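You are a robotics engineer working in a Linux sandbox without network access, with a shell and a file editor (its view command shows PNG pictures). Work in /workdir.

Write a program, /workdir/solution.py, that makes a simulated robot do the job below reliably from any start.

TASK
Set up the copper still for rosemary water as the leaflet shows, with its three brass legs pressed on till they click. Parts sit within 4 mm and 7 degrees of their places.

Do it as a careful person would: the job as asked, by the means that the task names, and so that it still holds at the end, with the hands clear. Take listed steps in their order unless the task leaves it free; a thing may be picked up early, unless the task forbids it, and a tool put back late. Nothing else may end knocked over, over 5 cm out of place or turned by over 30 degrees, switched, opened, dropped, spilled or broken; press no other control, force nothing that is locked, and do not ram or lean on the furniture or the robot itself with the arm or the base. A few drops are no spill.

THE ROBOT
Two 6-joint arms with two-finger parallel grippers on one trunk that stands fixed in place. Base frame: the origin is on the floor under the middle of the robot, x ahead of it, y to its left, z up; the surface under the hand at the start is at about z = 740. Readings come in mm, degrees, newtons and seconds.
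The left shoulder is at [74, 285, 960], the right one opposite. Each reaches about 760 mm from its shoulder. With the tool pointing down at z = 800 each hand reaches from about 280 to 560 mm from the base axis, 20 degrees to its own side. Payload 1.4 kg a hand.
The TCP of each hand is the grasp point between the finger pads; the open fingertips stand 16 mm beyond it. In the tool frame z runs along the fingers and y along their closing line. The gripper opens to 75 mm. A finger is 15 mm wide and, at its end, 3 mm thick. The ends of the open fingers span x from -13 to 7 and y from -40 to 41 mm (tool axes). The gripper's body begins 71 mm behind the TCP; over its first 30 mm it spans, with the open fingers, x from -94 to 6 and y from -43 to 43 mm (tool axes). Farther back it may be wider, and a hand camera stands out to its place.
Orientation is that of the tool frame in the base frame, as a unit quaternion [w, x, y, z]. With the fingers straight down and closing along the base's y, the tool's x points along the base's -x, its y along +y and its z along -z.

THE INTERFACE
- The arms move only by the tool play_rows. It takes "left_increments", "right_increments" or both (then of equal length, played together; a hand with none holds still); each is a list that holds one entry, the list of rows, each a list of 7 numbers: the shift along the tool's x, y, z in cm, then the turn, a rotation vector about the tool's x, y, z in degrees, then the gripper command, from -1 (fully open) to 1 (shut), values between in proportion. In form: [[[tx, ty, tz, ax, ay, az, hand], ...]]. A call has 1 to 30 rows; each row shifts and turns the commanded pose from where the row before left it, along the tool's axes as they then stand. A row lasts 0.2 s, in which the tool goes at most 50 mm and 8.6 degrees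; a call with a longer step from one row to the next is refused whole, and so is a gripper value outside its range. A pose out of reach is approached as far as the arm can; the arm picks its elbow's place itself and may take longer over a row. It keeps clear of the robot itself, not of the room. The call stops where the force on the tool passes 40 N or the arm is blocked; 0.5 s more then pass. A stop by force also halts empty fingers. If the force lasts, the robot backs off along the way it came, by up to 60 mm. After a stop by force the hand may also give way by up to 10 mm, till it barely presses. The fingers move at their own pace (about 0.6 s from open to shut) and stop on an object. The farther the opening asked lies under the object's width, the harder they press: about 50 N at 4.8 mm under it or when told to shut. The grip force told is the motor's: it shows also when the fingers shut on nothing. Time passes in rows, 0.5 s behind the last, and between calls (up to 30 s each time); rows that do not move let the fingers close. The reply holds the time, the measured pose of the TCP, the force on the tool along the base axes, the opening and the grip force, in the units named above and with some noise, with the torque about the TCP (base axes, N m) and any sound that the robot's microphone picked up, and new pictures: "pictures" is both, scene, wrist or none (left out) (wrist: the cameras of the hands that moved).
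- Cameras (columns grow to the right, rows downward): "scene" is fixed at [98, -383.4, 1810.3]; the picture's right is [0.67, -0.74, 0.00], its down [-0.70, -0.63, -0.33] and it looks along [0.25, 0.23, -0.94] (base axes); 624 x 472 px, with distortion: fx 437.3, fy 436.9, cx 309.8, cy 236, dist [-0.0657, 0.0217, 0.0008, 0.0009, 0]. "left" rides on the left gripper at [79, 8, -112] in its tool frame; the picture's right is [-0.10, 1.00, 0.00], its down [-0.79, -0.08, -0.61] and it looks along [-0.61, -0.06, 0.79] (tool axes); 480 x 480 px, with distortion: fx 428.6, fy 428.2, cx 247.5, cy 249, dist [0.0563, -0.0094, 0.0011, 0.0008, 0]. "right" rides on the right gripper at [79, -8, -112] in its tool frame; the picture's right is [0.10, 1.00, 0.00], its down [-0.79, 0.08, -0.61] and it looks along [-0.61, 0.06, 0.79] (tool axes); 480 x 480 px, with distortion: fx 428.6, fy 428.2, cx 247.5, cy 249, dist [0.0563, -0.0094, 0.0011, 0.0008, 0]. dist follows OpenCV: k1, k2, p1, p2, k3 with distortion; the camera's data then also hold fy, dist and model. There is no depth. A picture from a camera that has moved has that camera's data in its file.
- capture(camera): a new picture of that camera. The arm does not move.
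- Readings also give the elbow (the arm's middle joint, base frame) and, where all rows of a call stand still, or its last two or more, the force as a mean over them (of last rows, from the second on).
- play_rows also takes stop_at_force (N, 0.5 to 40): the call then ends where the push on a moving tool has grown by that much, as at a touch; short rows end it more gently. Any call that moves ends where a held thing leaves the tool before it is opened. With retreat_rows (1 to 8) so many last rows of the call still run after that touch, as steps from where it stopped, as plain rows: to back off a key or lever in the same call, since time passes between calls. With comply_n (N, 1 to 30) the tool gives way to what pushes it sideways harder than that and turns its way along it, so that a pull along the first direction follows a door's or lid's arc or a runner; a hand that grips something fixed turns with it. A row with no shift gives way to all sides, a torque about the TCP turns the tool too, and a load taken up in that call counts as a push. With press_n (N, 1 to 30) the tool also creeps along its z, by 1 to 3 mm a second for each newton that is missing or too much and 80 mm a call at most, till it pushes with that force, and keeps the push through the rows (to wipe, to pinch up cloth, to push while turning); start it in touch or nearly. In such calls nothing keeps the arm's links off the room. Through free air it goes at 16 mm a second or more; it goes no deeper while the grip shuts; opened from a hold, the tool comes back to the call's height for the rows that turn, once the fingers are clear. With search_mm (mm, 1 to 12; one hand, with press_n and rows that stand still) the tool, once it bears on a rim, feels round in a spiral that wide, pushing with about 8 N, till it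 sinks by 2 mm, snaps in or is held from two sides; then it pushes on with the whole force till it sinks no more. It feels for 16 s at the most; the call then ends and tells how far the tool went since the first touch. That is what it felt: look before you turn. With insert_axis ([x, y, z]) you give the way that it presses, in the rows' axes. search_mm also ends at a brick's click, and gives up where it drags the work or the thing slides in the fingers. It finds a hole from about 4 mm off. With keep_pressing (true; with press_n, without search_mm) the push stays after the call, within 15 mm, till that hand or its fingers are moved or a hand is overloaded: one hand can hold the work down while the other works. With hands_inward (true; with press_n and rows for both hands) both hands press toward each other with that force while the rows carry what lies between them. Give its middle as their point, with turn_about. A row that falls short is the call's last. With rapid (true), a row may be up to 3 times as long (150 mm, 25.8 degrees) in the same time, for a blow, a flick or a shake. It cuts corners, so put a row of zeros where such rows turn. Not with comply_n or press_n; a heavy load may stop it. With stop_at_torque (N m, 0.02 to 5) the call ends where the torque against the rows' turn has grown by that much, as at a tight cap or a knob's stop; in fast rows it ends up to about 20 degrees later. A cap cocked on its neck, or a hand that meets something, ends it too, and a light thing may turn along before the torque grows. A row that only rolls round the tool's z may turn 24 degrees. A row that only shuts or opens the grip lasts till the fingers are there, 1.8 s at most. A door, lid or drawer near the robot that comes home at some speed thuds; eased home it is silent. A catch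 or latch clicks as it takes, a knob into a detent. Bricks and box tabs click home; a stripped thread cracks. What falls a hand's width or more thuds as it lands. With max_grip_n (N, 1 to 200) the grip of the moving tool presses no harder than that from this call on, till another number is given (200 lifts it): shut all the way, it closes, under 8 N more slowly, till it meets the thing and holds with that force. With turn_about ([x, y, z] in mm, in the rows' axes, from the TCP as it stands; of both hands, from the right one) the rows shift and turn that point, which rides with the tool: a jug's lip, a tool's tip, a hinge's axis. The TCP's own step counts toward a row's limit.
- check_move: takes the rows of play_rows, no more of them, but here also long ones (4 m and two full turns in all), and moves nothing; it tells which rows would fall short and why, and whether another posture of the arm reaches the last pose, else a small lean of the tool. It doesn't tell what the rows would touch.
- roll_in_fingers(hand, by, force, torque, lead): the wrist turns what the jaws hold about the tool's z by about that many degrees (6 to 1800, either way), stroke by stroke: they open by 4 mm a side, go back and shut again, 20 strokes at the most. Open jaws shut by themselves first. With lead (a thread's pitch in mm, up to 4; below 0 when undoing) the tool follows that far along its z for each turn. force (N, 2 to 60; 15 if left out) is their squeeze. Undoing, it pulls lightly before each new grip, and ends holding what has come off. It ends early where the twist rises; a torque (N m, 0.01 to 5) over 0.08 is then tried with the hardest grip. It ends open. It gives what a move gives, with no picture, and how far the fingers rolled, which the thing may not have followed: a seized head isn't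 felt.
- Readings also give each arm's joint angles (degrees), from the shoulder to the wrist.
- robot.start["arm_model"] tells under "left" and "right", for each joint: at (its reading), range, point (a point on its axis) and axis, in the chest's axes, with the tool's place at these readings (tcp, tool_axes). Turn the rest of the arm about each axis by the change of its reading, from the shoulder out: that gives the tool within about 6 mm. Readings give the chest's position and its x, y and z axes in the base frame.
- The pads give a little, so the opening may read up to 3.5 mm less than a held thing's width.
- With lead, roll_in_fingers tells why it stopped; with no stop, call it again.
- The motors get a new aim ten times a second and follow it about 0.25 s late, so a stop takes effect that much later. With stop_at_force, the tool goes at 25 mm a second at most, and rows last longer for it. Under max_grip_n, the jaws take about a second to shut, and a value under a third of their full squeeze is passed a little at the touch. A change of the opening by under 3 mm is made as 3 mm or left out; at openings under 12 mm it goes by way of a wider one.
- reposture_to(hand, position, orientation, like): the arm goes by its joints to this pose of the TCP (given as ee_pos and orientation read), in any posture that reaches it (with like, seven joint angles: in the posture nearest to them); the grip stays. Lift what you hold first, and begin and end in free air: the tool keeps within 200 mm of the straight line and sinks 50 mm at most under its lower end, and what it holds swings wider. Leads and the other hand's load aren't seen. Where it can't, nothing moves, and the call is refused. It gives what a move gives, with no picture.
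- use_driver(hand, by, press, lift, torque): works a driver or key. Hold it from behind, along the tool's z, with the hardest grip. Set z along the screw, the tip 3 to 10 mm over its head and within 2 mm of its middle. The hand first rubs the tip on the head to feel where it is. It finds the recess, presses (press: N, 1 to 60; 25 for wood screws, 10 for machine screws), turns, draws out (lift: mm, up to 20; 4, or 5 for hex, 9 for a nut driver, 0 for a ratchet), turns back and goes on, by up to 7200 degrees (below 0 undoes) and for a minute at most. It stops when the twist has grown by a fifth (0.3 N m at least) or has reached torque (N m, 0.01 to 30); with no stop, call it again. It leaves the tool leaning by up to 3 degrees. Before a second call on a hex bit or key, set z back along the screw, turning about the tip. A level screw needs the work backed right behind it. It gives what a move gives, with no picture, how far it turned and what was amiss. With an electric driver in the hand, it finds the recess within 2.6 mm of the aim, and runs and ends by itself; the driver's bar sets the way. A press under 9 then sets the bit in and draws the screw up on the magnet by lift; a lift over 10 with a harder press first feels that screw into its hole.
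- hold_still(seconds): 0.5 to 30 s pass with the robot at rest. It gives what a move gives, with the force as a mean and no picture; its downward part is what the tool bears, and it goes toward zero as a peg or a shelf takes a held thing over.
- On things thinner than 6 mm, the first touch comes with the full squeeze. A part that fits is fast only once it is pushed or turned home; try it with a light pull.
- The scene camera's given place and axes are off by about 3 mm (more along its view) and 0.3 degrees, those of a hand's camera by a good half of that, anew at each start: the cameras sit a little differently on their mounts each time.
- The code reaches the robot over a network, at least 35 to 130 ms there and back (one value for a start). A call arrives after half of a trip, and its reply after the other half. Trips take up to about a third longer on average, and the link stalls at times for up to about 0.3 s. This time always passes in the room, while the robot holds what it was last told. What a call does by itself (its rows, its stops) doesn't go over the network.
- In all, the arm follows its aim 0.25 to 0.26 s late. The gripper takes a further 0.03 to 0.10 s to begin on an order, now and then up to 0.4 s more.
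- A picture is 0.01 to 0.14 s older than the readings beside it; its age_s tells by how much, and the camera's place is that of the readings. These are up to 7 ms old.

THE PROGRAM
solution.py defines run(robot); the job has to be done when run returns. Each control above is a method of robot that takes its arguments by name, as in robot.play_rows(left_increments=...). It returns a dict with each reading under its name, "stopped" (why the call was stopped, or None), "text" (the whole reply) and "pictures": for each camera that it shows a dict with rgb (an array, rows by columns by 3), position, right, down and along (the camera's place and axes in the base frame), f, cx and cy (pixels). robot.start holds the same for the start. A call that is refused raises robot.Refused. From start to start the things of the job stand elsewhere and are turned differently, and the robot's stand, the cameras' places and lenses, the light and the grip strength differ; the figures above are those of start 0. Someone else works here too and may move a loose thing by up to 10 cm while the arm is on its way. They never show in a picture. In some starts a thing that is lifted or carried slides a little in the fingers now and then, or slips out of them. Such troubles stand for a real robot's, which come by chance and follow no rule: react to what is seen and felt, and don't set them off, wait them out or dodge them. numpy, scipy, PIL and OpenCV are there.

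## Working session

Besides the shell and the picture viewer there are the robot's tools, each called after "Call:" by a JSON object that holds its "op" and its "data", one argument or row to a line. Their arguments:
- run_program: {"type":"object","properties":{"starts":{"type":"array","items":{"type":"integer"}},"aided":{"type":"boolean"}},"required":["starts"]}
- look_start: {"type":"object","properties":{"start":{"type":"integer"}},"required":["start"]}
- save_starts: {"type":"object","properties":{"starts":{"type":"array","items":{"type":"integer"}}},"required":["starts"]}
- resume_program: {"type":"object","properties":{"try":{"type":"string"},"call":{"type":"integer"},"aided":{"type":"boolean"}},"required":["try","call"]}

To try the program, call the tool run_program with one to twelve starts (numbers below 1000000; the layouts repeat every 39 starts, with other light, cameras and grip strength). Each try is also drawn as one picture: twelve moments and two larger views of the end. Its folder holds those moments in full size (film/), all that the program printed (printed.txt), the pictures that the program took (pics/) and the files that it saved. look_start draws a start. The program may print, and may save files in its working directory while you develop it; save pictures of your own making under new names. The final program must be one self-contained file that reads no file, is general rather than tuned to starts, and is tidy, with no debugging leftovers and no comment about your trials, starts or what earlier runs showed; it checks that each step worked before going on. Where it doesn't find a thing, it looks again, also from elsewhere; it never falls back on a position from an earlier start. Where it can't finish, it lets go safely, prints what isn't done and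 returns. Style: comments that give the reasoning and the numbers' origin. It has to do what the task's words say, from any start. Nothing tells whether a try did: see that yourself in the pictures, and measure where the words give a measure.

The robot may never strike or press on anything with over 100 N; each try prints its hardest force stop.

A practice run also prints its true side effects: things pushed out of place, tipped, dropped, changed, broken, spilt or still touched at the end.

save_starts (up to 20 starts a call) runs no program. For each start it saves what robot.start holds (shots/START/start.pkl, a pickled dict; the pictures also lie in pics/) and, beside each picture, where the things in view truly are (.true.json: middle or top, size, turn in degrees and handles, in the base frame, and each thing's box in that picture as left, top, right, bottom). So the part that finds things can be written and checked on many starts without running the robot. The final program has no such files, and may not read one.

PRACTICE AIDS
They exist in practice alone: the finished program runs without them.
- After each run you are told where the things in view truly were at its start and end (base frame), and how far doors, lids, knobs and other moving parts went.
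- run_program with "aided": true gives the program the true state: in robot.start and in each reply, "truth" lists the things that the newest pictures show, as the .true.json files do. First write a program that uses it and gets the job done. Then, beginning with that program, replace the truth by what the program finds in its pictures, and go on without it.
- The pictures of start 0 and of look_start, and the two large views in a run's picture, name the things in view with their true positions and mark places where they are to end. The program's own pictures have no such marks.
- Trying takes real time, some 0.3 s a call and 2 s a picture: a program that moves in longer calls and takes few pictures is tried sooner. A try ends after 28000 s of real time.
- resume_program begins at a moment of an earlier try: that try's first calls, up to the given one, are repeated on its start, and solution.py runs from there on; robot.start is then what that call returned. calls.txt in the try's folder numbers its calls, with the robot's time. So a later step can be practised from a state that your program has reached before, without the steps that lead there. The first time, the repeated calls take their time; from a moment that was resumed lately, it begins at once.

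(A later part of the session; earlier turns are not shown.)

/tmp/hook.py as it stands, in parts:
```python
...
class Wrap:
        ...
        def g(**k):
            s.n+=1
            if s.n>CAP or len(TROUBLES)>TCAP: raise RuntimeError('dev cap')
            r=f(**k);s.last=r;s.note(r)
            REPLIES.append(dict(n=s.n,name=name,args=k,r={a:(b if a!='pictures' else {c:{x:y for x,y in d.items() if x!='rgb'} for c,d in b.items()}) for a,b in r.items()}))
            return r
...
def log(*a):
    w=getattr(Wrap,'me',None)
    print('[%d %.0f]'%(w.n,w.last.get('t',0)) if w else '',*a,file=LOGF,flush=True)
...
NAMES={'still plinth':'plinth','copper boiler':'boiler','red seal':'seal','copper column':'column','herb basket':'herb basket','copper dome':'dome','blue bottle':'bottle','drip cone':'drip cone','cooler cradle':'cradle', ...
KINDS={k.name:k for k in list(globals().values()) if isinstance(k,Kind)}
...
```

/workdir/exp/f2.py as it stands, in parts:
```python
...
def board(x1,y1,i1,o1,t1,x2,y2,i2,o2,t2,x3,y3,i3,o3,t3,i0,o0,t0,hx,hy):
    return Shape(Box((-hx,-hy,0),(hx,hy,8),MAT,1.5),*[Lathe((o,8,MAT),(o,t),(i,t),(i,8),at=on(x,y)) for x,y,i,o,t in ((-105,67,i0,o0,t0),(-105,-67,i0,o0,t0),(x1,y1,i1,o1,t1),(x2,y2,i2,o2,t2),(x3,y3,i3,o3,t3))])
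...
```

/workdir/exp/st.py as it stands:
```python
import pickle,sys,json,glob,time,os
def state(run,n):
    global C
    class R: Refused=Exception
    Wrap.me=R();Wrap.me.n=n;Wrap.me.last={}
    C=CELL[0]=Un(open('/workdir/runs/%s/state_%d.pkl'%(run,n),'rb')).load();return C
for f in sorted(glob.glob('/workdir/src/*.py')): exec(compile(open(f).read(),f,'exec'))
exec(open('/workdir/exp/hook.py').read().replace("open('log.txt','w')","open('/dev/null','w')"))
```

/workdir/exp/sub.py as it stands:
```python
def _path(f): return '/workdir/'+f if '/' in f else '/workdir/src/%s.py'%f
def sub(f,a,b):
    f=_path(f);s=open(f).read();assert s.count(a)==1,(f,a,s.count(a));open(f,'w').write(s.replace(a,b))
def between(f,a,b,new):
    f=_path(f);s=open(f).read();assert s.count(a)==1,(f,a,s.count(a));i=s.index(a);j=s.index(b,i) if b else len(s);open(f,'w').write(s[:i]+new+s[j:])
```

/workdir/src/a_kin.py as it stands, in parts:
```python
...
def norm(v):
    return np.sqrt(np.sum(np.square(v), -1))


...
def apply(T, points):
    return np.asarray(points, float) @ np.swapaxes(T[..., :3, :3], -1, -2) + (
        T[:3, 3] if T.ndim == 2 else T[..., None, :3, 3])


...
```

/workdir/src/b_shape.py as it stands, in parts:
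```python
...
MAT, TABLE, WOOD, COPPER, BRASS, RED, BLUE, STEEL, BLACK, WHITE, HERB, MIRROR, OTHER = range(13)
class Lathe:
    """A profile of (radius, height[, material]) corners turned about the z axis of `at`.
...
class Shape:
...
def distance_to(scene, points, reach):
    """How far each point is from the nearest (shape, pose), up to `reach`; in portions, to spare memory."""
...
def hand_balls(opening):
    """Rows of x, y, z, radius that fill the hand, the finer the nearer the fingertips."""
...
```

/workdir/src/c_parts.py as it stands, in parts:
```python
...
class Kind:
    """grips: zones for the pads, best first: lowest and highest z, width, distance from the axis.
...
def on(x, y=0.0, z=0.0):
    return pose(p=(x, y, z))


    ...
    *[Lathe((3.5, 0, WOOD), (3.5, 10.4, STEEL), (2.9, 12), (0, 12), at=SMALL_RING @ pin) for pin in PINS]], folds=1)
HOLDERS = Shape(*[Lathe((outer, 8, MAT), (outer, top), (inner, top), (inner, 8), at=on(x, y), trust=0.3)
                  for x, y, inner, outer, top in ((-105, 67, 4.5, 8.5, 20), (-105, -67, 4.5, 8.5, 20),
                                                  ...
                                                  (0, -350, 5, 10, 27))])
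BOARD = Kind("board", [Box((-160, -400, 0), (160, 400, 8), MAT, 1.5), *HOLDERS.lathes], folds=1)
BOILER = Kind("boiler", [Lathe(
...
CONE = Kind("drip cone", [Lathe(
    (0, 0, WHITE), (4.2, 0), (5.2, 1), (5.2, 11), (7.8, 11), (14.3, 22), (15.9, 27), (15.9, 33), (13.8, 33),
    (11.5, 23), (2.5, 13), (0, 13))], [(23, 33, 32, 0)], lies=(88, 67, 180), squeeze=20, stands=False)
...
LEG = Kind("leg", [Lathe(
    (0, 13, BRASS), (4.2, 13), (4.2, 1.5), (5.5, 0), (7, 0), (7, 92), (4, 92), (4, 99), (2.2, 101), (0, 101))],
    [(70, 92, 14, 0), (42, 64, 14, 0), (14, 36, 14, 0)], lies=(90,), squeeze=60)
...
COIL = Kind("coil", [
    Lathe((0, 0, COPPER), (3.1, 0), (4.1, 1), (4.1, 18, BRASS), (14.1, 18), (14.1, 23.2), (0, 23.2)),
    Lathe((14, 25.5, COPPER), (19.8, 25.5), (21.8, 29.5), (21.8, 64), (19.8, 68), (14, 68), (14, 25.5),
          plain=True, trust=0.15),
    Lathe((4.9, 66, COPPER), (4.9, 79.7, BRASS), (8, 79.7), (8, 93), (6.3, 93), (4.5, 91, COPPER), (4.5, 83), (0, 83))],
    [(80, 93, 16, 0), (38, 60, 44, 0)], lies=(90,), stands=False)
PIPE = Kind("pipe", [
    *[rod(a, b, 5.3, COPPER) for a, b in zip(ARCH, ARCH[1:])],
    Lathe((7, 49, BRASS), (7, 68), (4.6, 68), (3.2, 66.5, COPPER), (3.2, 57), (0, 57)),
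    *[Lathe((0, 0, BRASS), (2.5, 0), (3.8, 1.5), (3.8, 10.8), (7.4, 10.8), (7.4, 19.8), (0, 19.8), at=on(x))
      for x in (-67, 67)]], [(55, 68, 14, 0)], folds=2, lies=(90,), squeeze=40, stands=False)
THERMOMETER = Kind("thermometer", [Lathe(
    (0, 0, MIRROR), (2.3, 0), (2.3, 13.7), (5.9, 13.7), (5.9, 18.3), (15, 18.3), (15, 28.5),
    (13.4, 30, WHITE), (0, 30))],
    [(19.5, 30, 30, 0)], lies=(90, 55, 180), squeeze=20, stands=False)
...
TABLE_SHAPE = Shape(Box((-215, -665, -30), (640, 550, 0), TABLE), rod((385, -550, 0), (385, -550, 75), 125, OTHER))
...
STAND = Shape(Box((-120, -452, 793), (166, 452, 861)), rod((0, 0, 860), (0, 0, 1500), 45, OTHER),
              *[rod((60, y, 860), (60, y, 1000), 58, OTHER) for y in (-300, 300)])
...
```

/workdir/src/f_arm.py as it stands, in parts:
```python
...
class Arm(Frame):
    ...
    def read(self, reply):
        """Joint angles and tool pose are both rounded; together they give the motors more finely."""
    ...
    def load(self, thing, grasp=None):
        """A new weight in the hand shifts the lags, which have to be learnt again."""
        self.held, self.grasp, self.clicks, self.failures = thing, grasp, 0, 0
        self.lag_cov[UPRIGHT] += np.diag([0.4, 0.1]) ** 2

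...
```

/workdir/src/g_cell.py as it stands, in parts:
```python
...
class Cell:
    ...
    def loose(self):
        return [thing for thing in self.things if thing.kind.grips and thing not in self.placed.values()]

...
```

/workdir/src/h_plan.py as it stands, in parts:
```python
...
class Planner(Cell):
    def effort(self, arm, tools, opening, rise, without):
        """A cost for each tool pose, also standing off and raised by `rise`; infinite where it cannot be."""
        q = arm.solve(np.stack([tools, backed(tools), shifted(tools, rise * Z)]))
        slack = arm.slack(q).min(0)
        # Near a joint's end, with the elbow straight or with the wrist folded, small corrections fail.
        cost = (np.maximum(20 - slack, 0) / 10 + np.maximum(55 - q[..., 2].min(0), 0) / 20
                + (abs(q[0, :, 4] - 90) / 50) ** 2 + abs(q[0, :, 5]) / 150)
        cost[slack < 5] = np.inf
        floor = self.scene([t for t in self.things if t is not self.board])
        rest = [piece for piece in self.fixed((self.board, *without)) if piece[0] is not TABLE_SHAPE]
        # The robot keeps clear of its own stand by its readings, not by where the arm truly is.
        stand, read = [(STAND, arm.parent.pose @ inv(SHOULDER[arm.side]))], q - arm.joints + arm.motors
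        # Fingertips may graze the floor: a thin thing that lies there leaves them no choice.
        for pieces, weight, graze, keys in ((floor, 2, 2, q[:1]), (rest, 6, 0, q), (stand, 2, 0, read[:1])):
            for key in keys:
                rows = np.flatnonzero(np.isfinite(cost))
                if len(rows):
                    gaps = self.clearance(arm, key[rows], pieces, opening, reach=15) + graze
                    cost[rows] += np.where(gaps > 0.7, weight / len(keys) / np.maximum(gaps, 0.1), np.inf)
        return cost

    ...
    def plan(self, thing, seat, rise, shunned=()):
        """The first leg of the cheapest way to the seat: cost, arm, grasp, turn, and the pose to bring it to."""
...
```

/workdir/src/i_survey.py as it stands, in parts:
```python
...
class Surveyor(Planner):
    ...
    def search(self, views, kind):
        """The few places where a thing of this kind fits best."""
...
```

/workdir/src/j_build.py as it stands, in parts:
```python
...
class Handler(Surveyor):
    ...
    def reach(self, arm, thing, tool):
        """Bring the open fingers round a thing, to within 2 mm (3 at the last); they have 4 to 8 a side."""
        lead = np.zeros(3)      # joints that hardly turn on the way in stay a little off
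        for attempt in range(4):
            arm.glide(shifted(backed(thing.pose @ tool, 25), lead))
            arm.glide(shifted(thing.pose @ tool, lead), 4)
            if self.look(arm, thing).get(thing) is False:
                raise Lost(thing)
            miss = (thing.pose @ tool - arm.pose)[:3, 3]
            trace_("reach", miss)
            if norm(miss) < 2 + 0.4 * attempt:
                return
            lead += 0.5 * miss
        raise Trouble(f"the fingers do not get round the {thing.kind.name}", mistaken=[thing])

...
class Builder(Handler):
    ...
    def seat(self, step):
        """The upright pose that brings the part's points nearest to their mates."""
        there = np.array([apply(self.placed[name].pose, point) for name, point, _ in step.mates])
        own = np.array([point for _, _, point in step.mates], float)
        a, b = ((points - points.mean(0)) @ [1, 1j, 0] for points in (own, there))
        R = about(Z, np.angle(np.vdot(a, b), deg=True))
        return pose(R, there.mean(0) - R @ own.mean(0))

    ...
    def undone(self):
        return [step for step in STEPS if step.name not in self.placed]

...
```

View /workdir/v/o.png

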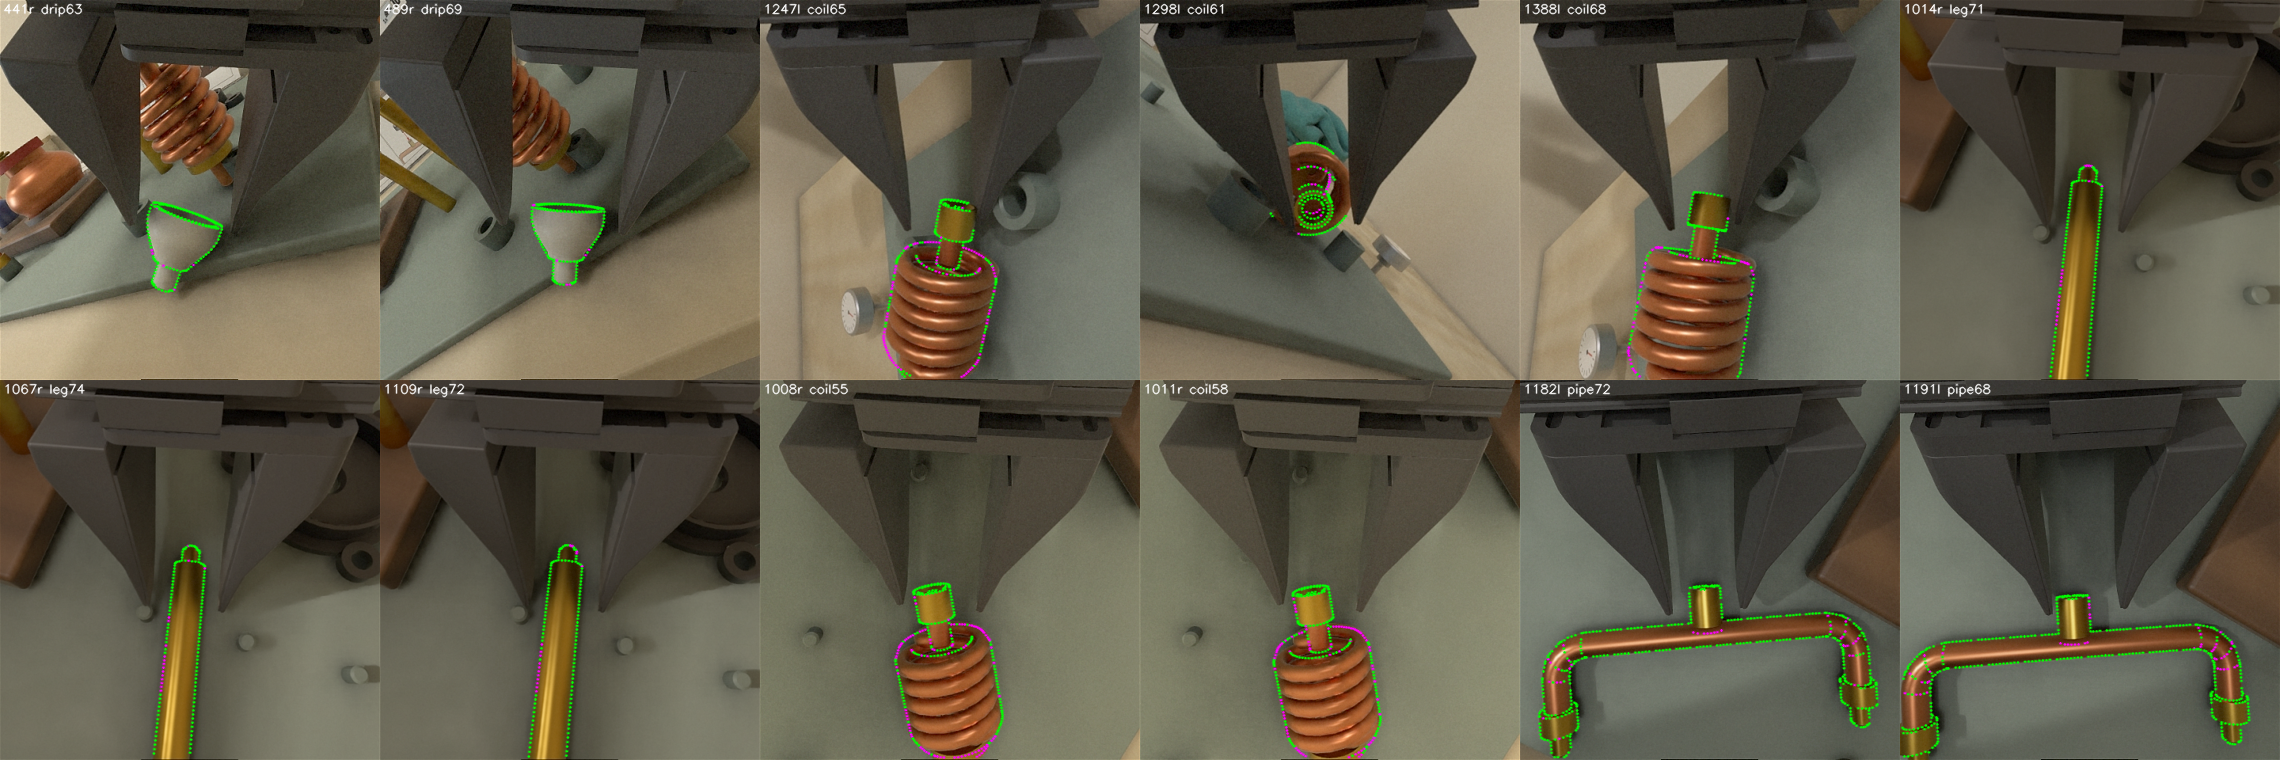

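```bash
cd /workdir; cat > /tmp/r.py <<'E'
import glob,re,numpy as np,collections
seqs=[]
for f in sorted(glob.glob('/workdir/runs/0[234]*/log.txt')):
    if int(f.split('/')[3][:3])<29: continue
    cur=[];name=''
    for l in open(f):
        m=re.search(r'\] reach \[(.*)\]',l)
        if m: cur.append(np.array(m.group(1).split(),float));continue
        if re.search(r'\] (plan|shift|TROUBLE|hover|released)',l):
            if cur: seqs.append((f.split('/')[3],name,cur,'TROUBLE the fingers do not' in l or 'force on' in l));cur=[]
            if '] plan' in l or '] shift' in l: name=l.split(']',1)[1][:50].strip()
print(len(seqs),collections.Counter((len(s[2]),s[3]) for s in seqs))
for s in seqs:
    if len(s[2])>=3 or s[3]: print(s[0],s[1][:44],[round(float(np.linalg.norm(m)),1) for m in s[2]],'FAIL'*s[3], s[2][0].round(0))
E
python /tmp/r.py
```

```text
846 Counter({(1, False): 626, (2, False): 149, (3, False): 50, (4, False): 12, (4, True): 8, (2, True): 1})
029_start17 plan lower seal 4.86 left 10 8 1 False [334. [2.6, 3.0, 3.0, 2.3]  [-2.  1. -2.]
029_start17 plan column 12.99 left 120 50 18 True [595.  [3.1, 5.4, 2.7]  [ 2. -2. -1.]
029_start17 plan column 6.02 left 60 50 17 False [418.99 [2.9, 2.8, 1.4]  [2. 2. 0.]
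029_start17 plan column 4.47 left 10 50 1 False [461.45  [2.0, 3.2, 0.3]  [ 1. -1.  1.]
029_start18 plan coil 4.71 right 30 16 22 False [ 460.95 [2.2, 2.5, 1.5]  [-1. -2.  1.]
029_start19 plan upper seal 4.92 left 20 8 0 False [555. [4.5, 4.1, 1.6]  [-4. -1. -2.]
029_start20 plan pipe 4.73 right 30 14 21 False [302.32  [2.5, 3.0, 0.3]  [-2. -1. -1.]
029_start21 plan upper seal 4.87 left 20 8 0 False [404. [2.8, 3.6, 1.0]  [-3. -1. -1.]
029_start24 plan herb basket 4.52 right 20 12 4 False [2 [2.1, 2.7, 0.9]  [1. 2. 0.]
029_start24 plan cradle 4.65 right 10 69 0 False [ 455.1 [3.6, 2.7, 2.7]  [-2. -1. -3.]
030_start133 plan cooler 4.64 right 30 60 23 False [ 608. [2.8, 4.0, 0.8]  [ 3. -1. -0.]
030_start26 plan leg 2 4.44 right 10 14 0 False [ 384.75 [3.5, 2.5, 0.8]  [ 2. -1.  3.]
030_start26 plan cradle 5.14 right 30 69 16 False [ 474. [2.9, 4.2, 0.3]  [-2.  0. -2.]
030_start28 plan cooler 4.57 right 20 60 23 False [ 557. [3.2, 2.8, 3.4, 1.7]  [-1.  1. -3.]
030_start28 plan pipe 4.69 right 30 14 20 False [ 353.66 [3.3, 2.9, 2.7]  [-2. -2. -2.]
030_start56 plan leg 1 4.44 left 20 14 20 False [ 333.04 [3.5, 3.3, 1.2]  [ 1. -2.  2.]
031_start202 plan lower seal 6.97 right 30 8 3 False [453 [2.5, 5.7, 2.7]  [1. 2. 1.]
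031_start202 plan cooler 7.86 right 20 60 21 False [ 461. [2.7, 3.3, 2.1]  [ 2. -1.  1.]
031_start203 plan boiler 6.2 left 30 50 0 False [565.87 1 [3.5, 4.5, 1.4]  [-2.  1. -3.]
031_start203 plan cooler 7.64 right 20 60 23 False [ 584. [3.3, 3.5, 1.8]  [-2. -0. -3.]
031_start204 plan lower seal 7.63 left 50 8 23 False [490 [3.9, 2.9, 2.2]  [-3.  1. -3.]
031_start205 plan drip cone 8.8 left 50 32 19 False [ 299 [2.7, 2.6, 2.6]  [ 0. -2. -2.]
031_start205 plan herb basket 7.14 left 30 12 0 False [34 [2.9, 4.2, 0.2]  [-2.  1. -2.]
031_start205 plan thermometer 9.9 right 50 30 23 False [  [2.3, 2.7, 1.2]  [ 2. -1.  1.]
032_start206 plan drip cone 25.13 left -110 32 7 True [ 1 [2.8, 2.6, 2.8]  [ 1. -1. -3.]
032_start206 plan drip cone 8.92 left 50 32 19 False [375 [2.9, 3.3, 1.0]  [-1. -2.  2.]
032_start206 plan thermometer 11.02 right 80 30 19 False  [3.2, 3.1, 2.8, 0.6]  [3. 1. 1.]
032_start207 plan dome 9.35 right 50 16 7 False [228.16 3 [4.2, 3.1, 0.7]  [ 0. -3. -3.]
032_start207 plan leg 2 6.66 right 10 14 0 False [ 325.94 [2.6, 3.5, 1.4]  [ 2. -0.  2.]
032_start207 plan coil 7.17 right 40 16 22 False [ 334.   [3.0, 3.8, 1.3]  [ 2. -0.  2.]
032_start208 plan herb basket 6.54 left 30 12 22 False [3 [3.2, 2.8, 3.5, 1.6]  [2. 1. 2.]
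032_start209 plan herb basket 6.98 right 30 12 3 False [3 [3.8, 2.9, 0.4]  [-2. -3. -2.]
032_start209 plan pipe 6.19 right 30 14 20 False [352.    [2.3, 2.5, 1.8]  [1. 2. 2.]
032_start210 plan lower seal 6.46 left 20 8 23 False [435 [2.8, 2.5, 1.6]  [ 2. -1.  2.]
032_start211 plan leg 2 6.61 right 20 14 0 False [ 436.5  [2.2, 3.5, 2.5]  [ 0. -0. -2.]
032_start213 plan herb basket 6.6 left 30 12 20 False [28 [4.8, 3.1, 1.2]  [-2.  4. -2.]
032_start213 plan cradle 6.44 right 10 69 0 False [ 503.3 [3.0, 2.8, 3.4, 1.3]  [2. 0. 2.]
038_start208 plan thermometer 21.18 right -130 30 12 True [2.1, 2.6, 3.0, 1.6]  [ 1. -1. -2.]
039_start214 plan leg 1 5.45 right 10 14 1 False [ 381.42 [2.3, 2.7, 0.8]  [1. 0. 2.]
039_start214 plan cooler 7.99 right 20 60 22 False [ 530. [2.1, 4.0, 1.9]  [-2.  0. -1.]
039_start215 plan upper seal 8.48 left 20 8 1 False [577. [2.7, 3.0, 2.9, 1.5]  [-1.  0. -3.]
039_start215 plan cradle 6.23 right 10 69 16 False [ 461. [6.1, 4.2, 1.6]  [-6. -0. -2.]
039_start215 plan coil 7.3 right 30 16 23 False [ 464.71  [3.3, 2.9, 2.3]  [-3.  1. -2.]
039_start216 plan bottle 6.37 right 10 18 2 False [ 265.7 [4.0, 3.4, 0.8]  [2. 1. 3.]
039_start218 plan lower seal 6.49 left 20 8 0 False [385. [2.2, 2.7, 0.9]  [ 2. -1.  1.]
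039_start218 plan upper seal 7.13 right 30 8 5 False [289 [2.9, 4.8, 1.4]  [2. 2. 1.]
039_start218 shift right 40 [333.57  45.85 763.82] [ 0.   [2.9, 2.6, 1.9]  [ 0.  0. -3.]
039_start218 shift left 40 [302.79  39.63 762.15] [ 0.  0 [4.9, 4.6, 5.8, 3.8]  [ 0.  0. -5.]
039_start219 plan cooler 7.78 right 10 60 22 False [ 469. [2.4, 2.4, 0.8]  [ 1. -1.  1.]
039_start219 plan pipe 6.46 right 20 14 21 False [252.83  [3.3, 2.9, 0.8]  [-0.  3.  1.]
039_start220 plan bottle 22.77 left -100 34 7 True [209.7 [3.5, 3.8, 4.5, 2.3]  [-2.  0. -3.]
039_start220 plan cooler 7.72 right 20 60 23 False [ 536. [3.1, 4.2, 0.9]  [-1. -1. -2.]
039_start222 plan cooler 7.67 right 20 60 0 False [ 476.8 [7.4, 3.5, 2.7]  [-6.  0. -5.]
039_start222 plan thermometer 14.9 right -60 30 6 False [ [5.4, 5.0, 0.7]  [-5. -2. -2.]
039_start225 plan herb basket 8.44 right 40 12 4 False [3 [2.2, 2.9, 3.1, 1.6]  [-0. -1. -2.]
040_start226 plan pipe 14.25 left 100 14 18 False [ 348.7 [2.2, 2.5, 1.9]  [ 2. -0. -1.]
040_start227 plan drip cone 16.5 right 50 32 23 False [ 2 [4.6, 4.3, 6.1, 4.1] FAIL [ 1.  3. -3.]
040_start227 plan drip cone 13.95 right 50 32 22 False [  [4.0, 3.5, 3.2, 3.3] FAIL [ 1.  2. -3.]
040_start227 plan leg 3 11.68 right 50 14 18 False [ 402. [4.9, 4.7, 2.8, 3.0]  [ 2. -3. -3.]
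040_start227 plan coil 16.74 left 40 16 22 False [ 381.29 [5.7, 5.3, 5.1, 5.0] FAIL [ 3.  1. -5.]
040_start227 plan coil 15.76 left -50 16 9 False [ 382.29 [5.2, 4.8, 4.8, 4.5] FAIL [-1.  1. -5.]
040_start227 plan coil 16.43 left -50 16 9 False [ 382.12 [5.7, 4.7, 4.6, 4.5] FAIL [-1.  2. -5.]
040_start228 plan drip cone 8.29 right 10 32 21 False [ 2 [2.8, 3.4, 2.6]  [ 2. -2.  1.]
040_start228 plan coil 11.24 right 40 16 17 False [ 394.5 [6.6, 7.2] FAIL [ 1. -5. -4.]
040_start230 plan leg 1 5.87 left 20 14 20 False [ 332.4  [2.6, 2.7, 1.2]  [-0.  2. -2.]
040_start231 plan lower seal 6.8 left 10 8 22 False [314. [4.4, 2.5, 3.1, 1.4]  [ 4. -1.  2.]
040_start231 plan dome 12.47 left 80 58 19 False [240.07  [2.2, 3.2, 1.4]  [ 2.  1. -0.]
040_start231 plan pipe 10.51 left 50 14 18 False [271.41  [5.6, 6.4, 3.5, 8.1] FAIL [-3. -2. -5.]
040_start234 plan leg 3 11.72 right 70 14 18 False [ 319. [4.4, 4.7, 4.7, 4.1] FAIL [-1.  0. -4.]
040_start234 plan leg 3 13.48 right 70 14 18 False [ 320. [5.4, 5.5, 5.2, 5.8] FAIL [-2. -2. -5.]
040_start234 plan cradle 6.62 right 10 69 16 False [ 425. [5.7, 3.6, 1.5]  [-4.  1. -4.]
```

```bash
cd /workdir; cat > /tmp/p.py <<'E'
exec(open('/workdir/exp/st.py').read())
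import re
out=[]
for run in ('039_start214','039_start216','039_start219','039_start223','039_start225','040_start232','040_start227','040_start234','040_start231','040_start228'):
    ns=sorted(int(re.search(r'state_(\d+)',f).group(1)) for f in glob.glob('/workdir/runs/%s/state_*.pkl'%run))
    for n in ns:
        C=state(run,n);step=C.undone()[0]
        if step.kind not in (CONE,LEG,COIL,PIPE,THERMOMETER): continue
        for t in [t for t in C.loose() if t.kind is step.kind][:1]:
            try: c,arm,g,turn,spot=C.plan(t,C.seat(step),step.rise);print(run,n,step.name,'%.0f'%c,arm.side,g.pitch,g.width,spot is not None)
            except NoWay: print(run,n,step.name,'none')
E
python /tmp/p.py > /tmp/before.txt; cat > /tmp/e.py <<'E'
exec(open('/workdir/exp/sub.py').read())
between('c_parts','HOLDERS = Shape(','BOARD = Kind(','''# On the board: rings that hold the pipe, the cone, the thermometer and the coil, and pegs for the legs.
HOLDERS = Shape(*[Lathe((outer, 8, MAT), (outer, top), (inner, top), (inner, 8), at=on(x, y), trust=0.3)
                  for x, y, inner, outer, top in ((-105, 67, 4.5, 8.5, 20), (-105, -67, 4.5, 8.5, 20),
                                                  (-110, -265, 6, 11, 20), (-100, -340, 3.5, 8.5, 21),
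                                                  (0, -350, 5, 10, 27))],
                *[Lathe((3.5, 8, MAT), (3.5, 20), (0, 20), at=on(-25, y), trust=0) for y in (-190, -236, -282)])
''')
sub('h_plan','''        # Fingertips may graze the floor: a thin thing that lies there leaves them no choice.
        for pieces, weight, graze, keys in ((floor, 2, 2, q[:1]), (rest, 6, 0, q), (stand, 2, 0, read[:1])):''','''        # Fingertips may graze the floor: a thin thing that lies there leaves them no choice.
        for pieces, weight, graze, keys in ((floor, 2, 2, q[:1]), ([(HOLDERS, self.board.pose)], 2, -1, q[:1]),
                                            (rest, 6, 0, q), (stand, 2, 0, read[:1])):''')
sub('j_build','lead += 0.5 * miss\n','lead = np.clip(lead + 0.5 * miss, -4, 4)\n')
E
python /tmp/e.py; python /tmp/p.py > /tmp/after.txt; diff -y -W 130 --suppress-common-lines /tmp/before.txt /tmp/after.txt; wc -l /tmp/after.txt
```

```text
039_start214 357 drip cone 4 right 20 32 False		      |	039_start214 357 drip cone 5 right 20 32 False
039_start214 619 leg 1 4 right 10 14 False		      |	039_start214 619 leg 1 5 right 10 14 False
039_start214 670 leg 2 4 right 10 14 False		      |	039_start214 670 leg 2 5 right 10 14 False
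039_start214 728 leg 3 4 right 20 14 False		      |	039_start214 728 leg 3 5 right 20 14 False
039_start216 623 leg 1 4 right 10 14 False		      |	039_start216 623 leg 1 5 right 10 14 False
039_start216 675 leg 2 4 right 10 14 False		      |	039_start216 675 leg 2 5 right 10 14 False
039_start216 726 leg 3 4 right 10 14 False		      |	039_start216 726 leg 3 5 right 10 14 False
039_start219 364 drip cone 4 right 10 32 False		      |	039_start219 364 drip cone 5 right 10 32 False
039_start219 625 leg 1 4 right 20 14 False		      |	039_start219 625 leg 1 5 right 20 14 False
039_start219 673 leg 2 4 right 10 14 False		      |	039_start219 673 leg 2 5 right 10 14 False
039_start219 719 leg 3 4 right 10 14 False		      |	039_start219 719 leg 3 5 right 10 14 False
039_start219 987 thermometer 8 right -30 30 False	      |	039_start219 987 thermometer 9 right -30 30 False
039_start223 326 drip cone 4 right 10 32 False		      |	039_start223 326 drip cone 5 right 10 32 False
039_start223 555 leg 1 4 right 10 14 False		      |	039_start223 555 leg 1 5 right 10 14 False
039_start223 597 leg 2 4 right 20 14 False		      |	039_start223 597 leg 2 5 right 20 14 False
039_start223 652 leg 3 4 right 20 14 False		      |	039_start223 652 leg 3 5 right 20 14 False
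039_start225 797 leg 3 5 right 50 14 False		      |	039_start225 797 leg 3 6 right 50 14 False
039_start225 953 coil 5 left 70 16 False		      |	039_start225 953 coil 6 left 70 16 False
040_start232 872 leg 3 5 right 60 14 False		      |	040_start232 872 leg 3 6 right 60 14 False
040_start232 1041 coil 5 right 60 16 False		      |	040_start232 1041 coil 6 right 60 16 False
040_start232 1086 pipe 5 right 60 14 False		      |	040_start232 1086 pipe 6 right 60 14 False
040_start232 1170 thermometer 17 right -130 30 True	      |	040_start232 1170 thermometer 19 right -130 30 True
040_start232 1192 thermometer 6 right 70 30 False	      |	040_start232 1192 thermometer 7 right 70 30 False
040_start227 428 drip cone 12 right 50 32 False		      |	040_start227 428 drip cone 13 right 50 32 False
040_start227 964 leg 2 4 right 20 14 False		      |	040_start227 964 leg 2 5 right 20 14 False
040_start227 1006 leg 3 17 right -100 14 True		      |	040_start227 1006 leg 3 30 right -80 14 True
040_start227 1235 coil 13 left 40 16 False		      |	040_start227 1235 coil 15 right -90 16 True
040_start227 1280 coil 12 left -50 16 False		      |	040_start227 1280 coil 15 left 50 16 False
040_start227 1327 coil 11 left -50 16 False		      |	040_start227 1327 coil 14 left 50 16 False
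040_start227 1373 coil 11 left -50 16 False		      |	040_start227 1373 coil 14 left 50 16 False
040_start234 725 leg 1 4 right 10 14 False		      |	040_start234 725 leg 1 5 right 10 14 False
040_start234 777 leg 1 4 right 10 14 False		      |	040_start234 777 leg 1 5 right 10 14 False
040_start234 822 leg 2 4 right 10 14 False		      |	040_start234 822 leg 2 5 right 10 14 False
040_start234 865 leg 3 25 right 90 14 True		      |	040_start234 865 leg 3 26 right 90 14 True
040_start234 971 leg 3 10 right 70 14 False		      |	040_start234 971 leg 3 13 right 60 14 False
040_start234 1004 leg 3 9 right 70 14 False		      |	040_start234 1004 leg 3 13 right 60 14 False
040_start234 1048 leg 3 10 right 70 14 False		      |	040_start234 1048 leg 3 16 right 70 14 False
040_start234 1096 leg 3 10 right 70 14 False		      |	040_start234 1096 leg 3 16 right 70 14 False
040_start234 1351 pipe 5 right 20 14 False		      |	040_start234 1351 pipe 6 right 20 14 False
040_start231 748 leg 1 4 right 10 14 False		      |	040_start231 748 leg 1 5 right 10 14 False
040_start231 795 leg 2 4 right 10 14 False		      |	040_start231 795 leg 2 5 right 10 14 False
040_start231 839 leg 3 4 right 20 14 False		      |	040_start231 839 leg 3 5 right 20 14 False
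040_start231 1172 pipe 8 left 50 14 False		      |	040_start231 1172 pipe 9 left 50 14 False
040_start231 1210 pipe 8 left 50 14 False		      |	040_start231 1210 pipe 9 left 50 14 False
040_start228 413 drip cone 4 right 10 32 False		      |	040_start228 413 drip cone 5 right 10 32 False
040_start228 668 leg 1 4 right 20 14 False		      |	040_start228 668 leg 1 5 right 20 14 False
040_start228 716 leg 1 4 right 20 14 False		      |	040_start228 716 leg 1 5 right 20 14 False
040_start228 763 leg 2 4 right 10 14 False		      |	040_start228 763 leg 2 5 right 10 14 False
040_start228 807 leg 3 4 right 10 14 False		      |	040_start228 807 leg 3 5 right 10 14 False
040_start228 1154 thermometer 8 right -40 30 False	      |	040_start228 1154 thermometer 9 right -40 30 False
105 /tmp/after.txt
```

```bash
cd /workdir; cat > /tmp/q.py <<'E'
exec(open('/workdir/exp/st.py').read())
for run,ns in (('040_start227',(441,450,489,1247,1256,1292,1301,1385,1388)),('040_start228',(1008,1011)),('040_start231',(1182,1185,1188,1191)),('040_start234',(1014,1067,1109)),('039_start218',(1231,1234))):
    L=pickle.load(open('/workdir/runs/%s/log.pkl'%run,'rb'))
    for s in L['snaps']:
        if s['n'] not in ns: continue
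        T,w,q,P=s['arms'][s['side']=='right']
        b=hand_balls(round(w));c=apply(T,b[:,:3])
        board=[U for k,U in s['things'] if k=='board'][0]
        pieces=[(k,KINDS[k].shape,U) for k,U in s['things']]+[('holders',HOLDERS,board),('table',TABLE_SHAPE,board),('stand',STAND,np.eye(4))]
        out=[]
        for k,sh,U in pieces:
            g=distance_to([(sh,U)],c,60)-b[:,3]
            if g.min()<8: out.append('%s %.1f@%s'%(k,g.min(),b[g.argmin(),:3].round()))
        r=[x for x in L['replies'] if x['n']==s['n']][0]['r']
        tr=[t for t in (s['truth'] or []) if NAMES.get(t['name']) in [g['name'] for g in s['sights']]]
        est=[(U,k) for k,U in s['things'] if k in [g['name'] for g in s['sights']]]
        d=[(apply(U,KINDS[k].shape.centre)-t['centre']).round(1) for U,k in est for t in tr if norm(apply(U,KINDS[k].shape.centre)-t['centre'])<15]
        print(run,s['n'],'z',T[:3,2],'q',q.round(),'F',r[s['side']+'_force'],d,'; '.join(out))
E
python /tmp/q.py | cut -c1-330
```

```text
040_start227 441 z [ 0.24  0.67 -0.7 ] q [-37.  37. 118.  43.  48. -53.] F [0.1, -3.5, 3.4] [array([-3.4, -1.3,  1.2])] board 2.5@[  4. -22.  14.]; drip cone 3.7@[  4. -22.  14.]
040_start227 450 z [ 0.23  0.67 -0.7 ] q [-37.  38. 117.  43.  48. -52.] F [-0.4, -8.6, 10.7] [array([-3.3, -1.3,  1. ])] board 1.7@[  4. -22.  14.]; coil 7.5@[-37.  27. -28.]; drip cone 4.4@[ 4. 22. 14.]
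040_start227 489 z [ 0.23  0.63 -0.74] q [-38.  38. 118.  40.  51. -28.] F [-0.5, -5.8, 10.1] [array([-3.4, -1.3,  0.9])] board 1.3@[  4. -25.  14.]; coil 4.5@[-37.  31. -28.]; drip cone 6.7@[ -5. -25.  14.]; stand 3.9@[  83.   -7. -116.]
040_start227 1247 z [ 0.39 -0.78 -0.49] q [-70.  74.  65. -19.  85. 103.] F [-2.3, 4.6, 2.9] [array([-3.8, -2.1, -0.8])] board 3.1@[  4. -17.  -1.]; coil -0.5@[ -1. -16.  10.]; holders 3.1@[  4. -17.  -1.]
040_start227 1256 z [ 0.41 -0.78 -0.47] q [-70.  76.  64. -21.  83. 103.] F [-3.4, 4.9, 4.3] [array([-3.3, -2. , -0.8])] board 2.4@[  4. -17.  -1.]; coil 0.1@[ -2. -16.   5.]; holders 2.4@[  4. -17.  -1.]
040_start227 1292 z [ 0.3  -0.79 -0.53] q [-60.  76.  51.  -5.  98. -53.] F [-3.4, 5.6, 1.3] [array([-3.5, -0.5,  0. ])] board 3.4@[ 4. 15. -1.]; coil 0.4@[-5. 14. 14.]; holders 3.4@[ 4. 15. -1.]
040_start227 1301 z [ 0.3  -0.8  -0.53] q [-60.  77.  51.  -5.  98. -53.] F [-2.2, 3.9, 4.1] [array([-3.3, -0.2, -0.3])] board 2.8@[ 3. 16. -8.]; coil 0.2@[-5. 14. 10.]; holders 2.8@[ 3. 16. -8.]
040_start227 1385 z [ 0.16 -0.79 -0.59] q [-66.  73.  60.  -7. 101. 105.] F [-1.1, 4.2, 1.6] [array([-3.4, -1.7,  0.4])] board 4.4@[  4. -15.  -1.]; coil 1.7@[ -2. -15.   5.]; holders 4.4@[  4. -15.  -1.]
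040_start227 1388 z [ 0.15 -0.79 -0.59] q [-66.  74.  59.  -6. 101. 105.] F [-2.5, 5.3, 2.1] [array([-3.5, -1.8,  0.1])] board 3.9@[  3. -16.  -8.]; coil 1.2@[ -2. -15.   5.]; holders 3.9@[  3. -16.  -8.]
040_start228 1008 z [ 0.47 -0.51 -0.72] q [ 24.  32. 149. -17. 131. -96.] F [-6.3, 3.8, 16.3] [array([-1.7, -1.3, -2.5])] plinth 4.8@[-81. -32. -74.]; board 5.6@[-37.  23. -28.]; coil 4.5@[-1. 17. 14.]; holders 5.6@[-37.  23. -28.]
040_start228 1011 z [ 0.47 -0.51 -0.72] q [ 24.  32. 149. -17. 131. -96.] F [-10.6, 6.7, 24.9] [array([-1.6, -1.5, -2.4])] plinth 3.6@[-81. -32. -74.]; board 5.5@[-37.  23. -28.]; coil 4.0@[-1. 17. 14.]; holders 5.5@[-37.  23. -28.]
040_start231 1182 z [-0.55 -0.36 -0.75] q [-20.  57.  91.  60. 122. -46.] F [2.7, 1.7, 4.7] [array([-1.7,  1.1,  0.2])] board 5.8@[-10. -16.  10.]; pipe 7.3@[ -5. -16.  14.]
040_start231 1185 z [-0.55 -0.37 -0.75] q [-20.  57.  91.  60. 123. -46.] F [5.4, 2.7, 7.1] [array([-1.7,  1.1,  0.1])] board 6.0@[-10. -16.  10.]; pipe 6.3@[ -5. -15.  14.]
040_start231 1188 z [-0.55 -0.36 -0.75] q [-20.  57.  92.  59. 122. -46.] F [5.6, 3.5, 9.1] [array([-1.8,  1.1, -0. ])] board 4.3@[-10. -16.  10.]; pipe 5.5@[ 4. 16. 14.]
040_start231 1191 z [-0.52 -0.37 -0.77] q [-20.  56.  92.  58. 122. -48.] F [7.5, 2.1, 8.0] [array([-1.8,  1. , -0.1])] board 2.2@[-10.  16.  10.]; pipe 2.2@[-1. 16. 14.]
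040_start234 1014 z [-0.3  -0.04 -0.95] q [ -4.  49.  92.  57.  93. -15.] F [3.5, -0.4, 4.5] [array([ 1.1,  1.9, -1.2]), array([ 1.7,  1.8, -1.2])] board -0.8@[ 4. 16. 14.]; leg 7.4@[-5. 16. 14.]; holders -0.8@[ 4. 16. 14.]
040_start234 1067 z [-0.32 -0.08 -0.94] q [ -3.  50.  91.  58.  96. -13.] F [6.5, 2.7, 11.8] [array([ 1. ,  1.9, -1.3]), array([ 1.8,  2. , -1.8])] board -1.3@[ 4. 16. 14.]; leg 7.4@[ -5. -16.  14.]; holders -1.3@[ 4. 16. 14.]
040_start234 1109 z [-0.32 -0.09 -0.94] q [ -3.  51.  90.  58.  96. -13.] F [1.7, 0.4, 2.8] [array([ 1. ,  1.9, -1.3]), array([ 2. ,  2. , -1.7])] board 0.4@[ 4. 16. 14.]; leg 7.5@[ 4. 16. 14.]; holders 0.4@[ 4. 16. 14.]
039_start218 1231 z [-0.06  0.05 -1.  ] q [-53.  42. 100.  43.  92.  59.] F [-0.7, -1.6, 4.8] [] board 0.5@[-5. 21. 14.]; pipe 4.4@[-10. -22.  10.]
039_start218 1234 z [-0.06  0.05 -1.  ] q [-53.  42. 101.  42.  92.  59.] F [-0.8, 0.1, 7.7] [] board 0.2@[-5. 21. 14.]; pipe 4.9@[-10. -22.  10.]; table 7.8@[-5. 21. 14.]
```

```bash
cd /workdir; cat > /tmp/m.py <<'E'
import glob,re
for f in sorted(glob.glob('/workdir/runs/0[1234]*/log.txt')):
    if int(f.split('/')[3][:3])<20: continue
    L=[l.strip() for l in open(f) if re.search(r'\] (plan|TROUBLE|finds|reach|released|hover|seen)',l)]
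    for i,l in enumerate(L):
        if 'is not where' in l:
            print(f.split('/')[3],'|',L[i-1][:78],'|',l[:52],'|',L[i+1][:60] if i+1<len(L) else '')
E
python /tmp/m.py | cut -c1-215 | tail -42
```

```text
024_start40 | [1013 2273] plan thermometer 5.6 right 30 30 22 False [ 355.18 -434.8   762.13 | [1025 2297] TROUBLE the thermometer is not where it  | [1028 2304] plan thermometer 5.72 right 50 30 20 False [ 355
024_start48 | [377 1058] plan lower seal 5.35 left 50 8 23 False [491.33 206.85 753.02] | [387 1086] TROUBLE the seal is not where it was | [421 1176] plan lower seal 5.45 right 40 8 2 False [490.44 1
024_start49 | [261 742] plan lower seal 4.8 left 20 8 0 False [434.69 286.07 753.08] | [271 765] TROUBLE the seal is not where it was | [298 837] plan lower seal 5.14 left 40 8 1 False [430.7  367
025_start103 | [923 1901] released coil [5.69 3.26 2.63] | [923 1901] TROUBLE the coil is not where it was | [929 1922] plan pipe 4.73 left 30 14 15 False [302.27  62.9 
025_start105 | [406 989] plan lower seal 4.8 left 20 8 0 False [363.18 255.63 753.44] | [422 1025] TROUBLE the seal is not where it was | [451 1102] plan lower seal 5.21 left 40 8 23 False [445.29 2
025_start105 | [1140 2454] plan thermometer 12.14 right -60 30 6 False [ 373.96 -321.7   762. | [1154 2488] TROUBLE the thermometer is not where it  | [1157 2494] plan thermometer 13.52 right -60 30 6 False [ 37
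025_start105 | [1157 2494] plan thermometer 13.52 right -60 30 6 False [ 374.11 -321.75  762. | [1169 2515] TROUBLE the thermometer is not where it  | [1172 2521] plan thermometer 14.78 right -100 30 6 True [ 37
025_start110 | [806 1609] plan cooler 4.61 right 30 60 23 False [ 543.08 -473.76  770.48] | [817 1635] TROUBLE the cooler is not where it was | [844 1704] plan cooler 5.09 right 50 60 23 False [ 445.5  -4
026_start122 | [220 602] plan boiler 4.43 left 10 50 1 False [453.02 276.98 781.6 ] | [227 626] TROUBLE the boiler is not where it was | [256 691] plan boiler 4.62 left 30 50 1 False [457.35 360.35
026_start150 | [249 617] plan bottle 4.86 right 0 18 1 False [ 196.7  -100.53  774.  ] | [260 646] TROUBLE the bottle is not where it was | [265 661] plan bottle 6.05 right 0 18 0 False [ 197.05 -100.
026_start150 | [265 661] plan bottle 6.05 right 0 18 0 False [ 197.05 -100.45  774.56] | [275 683] TROUBLE the bottle is not where it was | [280 696] plan bottle 6.2 right 0 34 0 False [ 197.26 -100.5
026_start150 | [280 696] plan bottle 6.2 right 0 34 0 False [ 197.26 -100.53  774.47] | [289 718] TROUBLE the bottle is not where it was | [293 728] plan bottle 6.58 right -20 18 1 False [ 197.3  -10
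026_start150 | [820 1680] plan cradle 4.76 right 10 69 0 False [ 454.03 -311.18  755.41] | [835 1709] TROUBLE the cradle is not where it was | [861 1771] plan cradle 5.34 right 30 69 0 False [ 426.77 -39
027_start94 | [1094 2171] plan thermometer 4.83 right 40 30 23 False [ 417.71 -416.36  761.6 | [1104 2195] TROUBLE the thermometer is not where it  | [1139 2276] plan thermometer 5.84 right 40 30 0 False [ 409.
028_start47 | [329 737] plan drip cone 4.48 right 20 32 23 False [ 409.53 -443.68  757.53] | [339 760] TROUBLE the drip cone is not where it was | [372 836] finds drip cone 0.75 [ 320. -479.  751.] 67 (1.00)
028_start47 | [1136 2273] plan thermometer 5.4 right 60 30 16 False [ 371.65 -201.32  760.48 | [1148 2294] TROUBLE the thermometer is not where it  | [1151 2299] plan thermometer 5.69 left 50 30 13 False [ 371.
028_start47 | [1151 2299] plan thermometer 5.69 left 50 30 13 False [ 371.61 -201.22  760.41 | [1161 2328] TROUBLE the thermometer is not where it  | [1167 2346] plan thermometer 6.07 right 80 30 16 False [ 371
028_start52 | [1207 2407] released coil [5.85 2.72 2.07] | [1207 2407] TROUBLE the coil is not where it was | [1213 2428] plan pipe 4.96 right 40 14 21 False [349.91 -38.
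028_start55 | [1829 3560] released thermometer [ 2.65 -3.18  2.55] | [1829 3560] TROUBLE the thermometer is not where it  | [1868 3658] finds thermometer 0.63 [640. -13. 753.] 179 (1.0
028_start89 | [844 1798] plan cradle 4.89 right 10 69 0 False [ 449.59 -235.4   755.29] | [855 1823] TROUBLE the cradle is not where it was | [884 1886] finds cradle 0.73 [ 463. -171.  755.] 0 (1.00);
029_start20 | [478 985] released herb basket [ 0.39 -3.33  3.45] | [478 985] TROUBLE the herb basket is not where it wa | [483 998] plan upper seal 4.94 left 20 8 1 False [577.69 354
030_start130 | [917 1681] plan cooler 4.47 right 20 60 23 False [ 494.4  -476.91  769.54] | [922 1696] TROUBLE the cooler is not where it was | [952 1767] finds cooler 0.80/669 [ 528. -517.  771.] 0; cool
030_start28 | [218 514] plan bottle 4.45 right 10 18 1 False [ 317.02 -256.42  774.3 ] | [228 539] TROUBLE the bottle is not where it was | [259 614] finds bottle 0.74/274 [ 343. -341.  774.] 0; bottl
031_start202 | [492 1015] released herb basket [ 0.44 -4.19  3.47] | [492 1015] TROUBLE the herb basket is not where it w | [497 1028] plan upper seal 7.89 right 20 8 6 False [334.91 1
031_start204 | [493 1035] plan upper seal 10.27 left 50 8 4 False [364.52 377.31 751.02] | [499 1053] TROUBLE the seal is not where it was | [530 1122] finds seal 0.69/190 [410. 448. 744.] 1;
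031_start205 | [223 526] plan bottle 7.07 right 30 18 2 False [ 343.82 -146.88  773.42] | [229 544] TROUBLE the bottle is not where it was | [262 621] finds bottle 0.74/338 [411. -84. 773.] 0; bottle 0
032_start206 | [1115 2418] plan cradle 6.75 right 30 69 0 False [ 461.04 -200.52  755.59] | [1122 2432] TROUBLE the cradle is not where it was | [1152 2500] finds cradle 0.63/894 [ 408. -179.  756.] 0;
032_start208 | [278 644] plan lower seal 6.5 left 20 8 23 False [436.73 185.29 752.69] | [284 662] TROUBLE the herb basket is not where it wa | [314 739] finds herb basket 0.59/195 [354. 153. 779.] 0;
032_start211 | [314 715] plan lower seal 7.17 left 30 8 0 False [440.55 170.19 752.76] | [324 739] TROUBLE the seal is not where it was | [354 806] finds seal 0.64/153 [534. 137. 753.] 0;
032_start212 | [1051 2132] released coil [6.78 0.6  1.52] | [1051 2132] TROUBLE the coil is not where it was | [1056 2147] plan pipe 6.69 right 40 14 23 False [253.9   66.
032_start213 | [536 1153] plan herb basket 6.71 right 20 12 4 False [295.49 139.99 778.7 ] | [542 1171] TROUBLE the herb basket is not where it w | [574 1252] finds herb basket 0.54/152 [285.  69. 779.] 0;
036_start200 | [525 1208] hover lower seal [-0.23  0.3   1.27] -0.33 0.39 [0.21 9.49 0.87] [1 | [536 1224] TROUBLE the boiler is not where it was | [554 1266] TROUBLE the left arm stopped: out of reach
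037_start208 | [1123 2266] TROUBLE the right arm stopped: stopped in row 27 (right hand): the | [1133 2286] TROUBLE the pipe is not where it was | [1169 2372] finds pipe 0.66/302 [388. -39. 759.] 100;
039_start215 | [204 527] plan boiler 6.13 left 10 50 23 False [522.48 173.75 780.86] | [213 548] TROUBLE the boiler is not where it was | [242 616] finds boiler 0.67/405 [484. 265. 781.] 0;
039_start218 | [613 1387] released herb basket [ 0.48 -3.74  4.32] | [613 1387] TROUBLE the herb basket is not where it w | [618 1400] plan upper seal 8.26 left 10 8 22 False [280.87 3
039_start218 | [618 1400] plan upper seal 8.26 left 10 8 22 False [280.87 323.76 753.13] | [625 1414] TROUBLE the seal is not where it was | [657 1499] finds seal 0.63/93 [290. 230. 754.] 1;
039_start219 | [1057 2066] released thermometer [ 1.36 -3.08  2.74] | [1057 2066] TROUBLE the thermometer is not where it  | 
039_start225 | [294 674] plan lower seal 8.53 left 50 8 23 False [449.63 203.52 753.66] | [304 701] TROUBLE the seal is not where it was | [335 779] finds seal 0.63/167 [502. 180. 753.] 1;
040_start217 | [493 1110] plan drip cone 7.46 right 10 32 22 False [ 298.55 -448.01  766.75] | [508 1143] TROUBLE the drip cone is not where it was | [544 1228] finds drip cone 0.79/236 [ 276. -391.  761.] 66; 
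040_start228 | [564 1217] released herb basket [ 0.72 -4.42  4.08] | [564 1217] TROUBLE the herb basket is not where it w | [569 1230] plan upper seal 15.28 left 20 8 18 False [207.15 
040_start233 | [236 604] plan bottle 7.53 right 10 18 0 False [ 274.57 -305.66  773.88] | [251 635] TROUBLE the bottle is not where it was | [285 721] finds bottle 0.74/415 [ 305. -227.  774.] 0;
040_start234 | [971 2075] plan leg 3 11.97 right 70 14 18 False [ 318.92 -349.22  753.52] | [974 2088] TROUBLE the cradle is not where it was | [1004 2162] finds cradle 0.66/852 [ 426. -388.  756.] 0;
```

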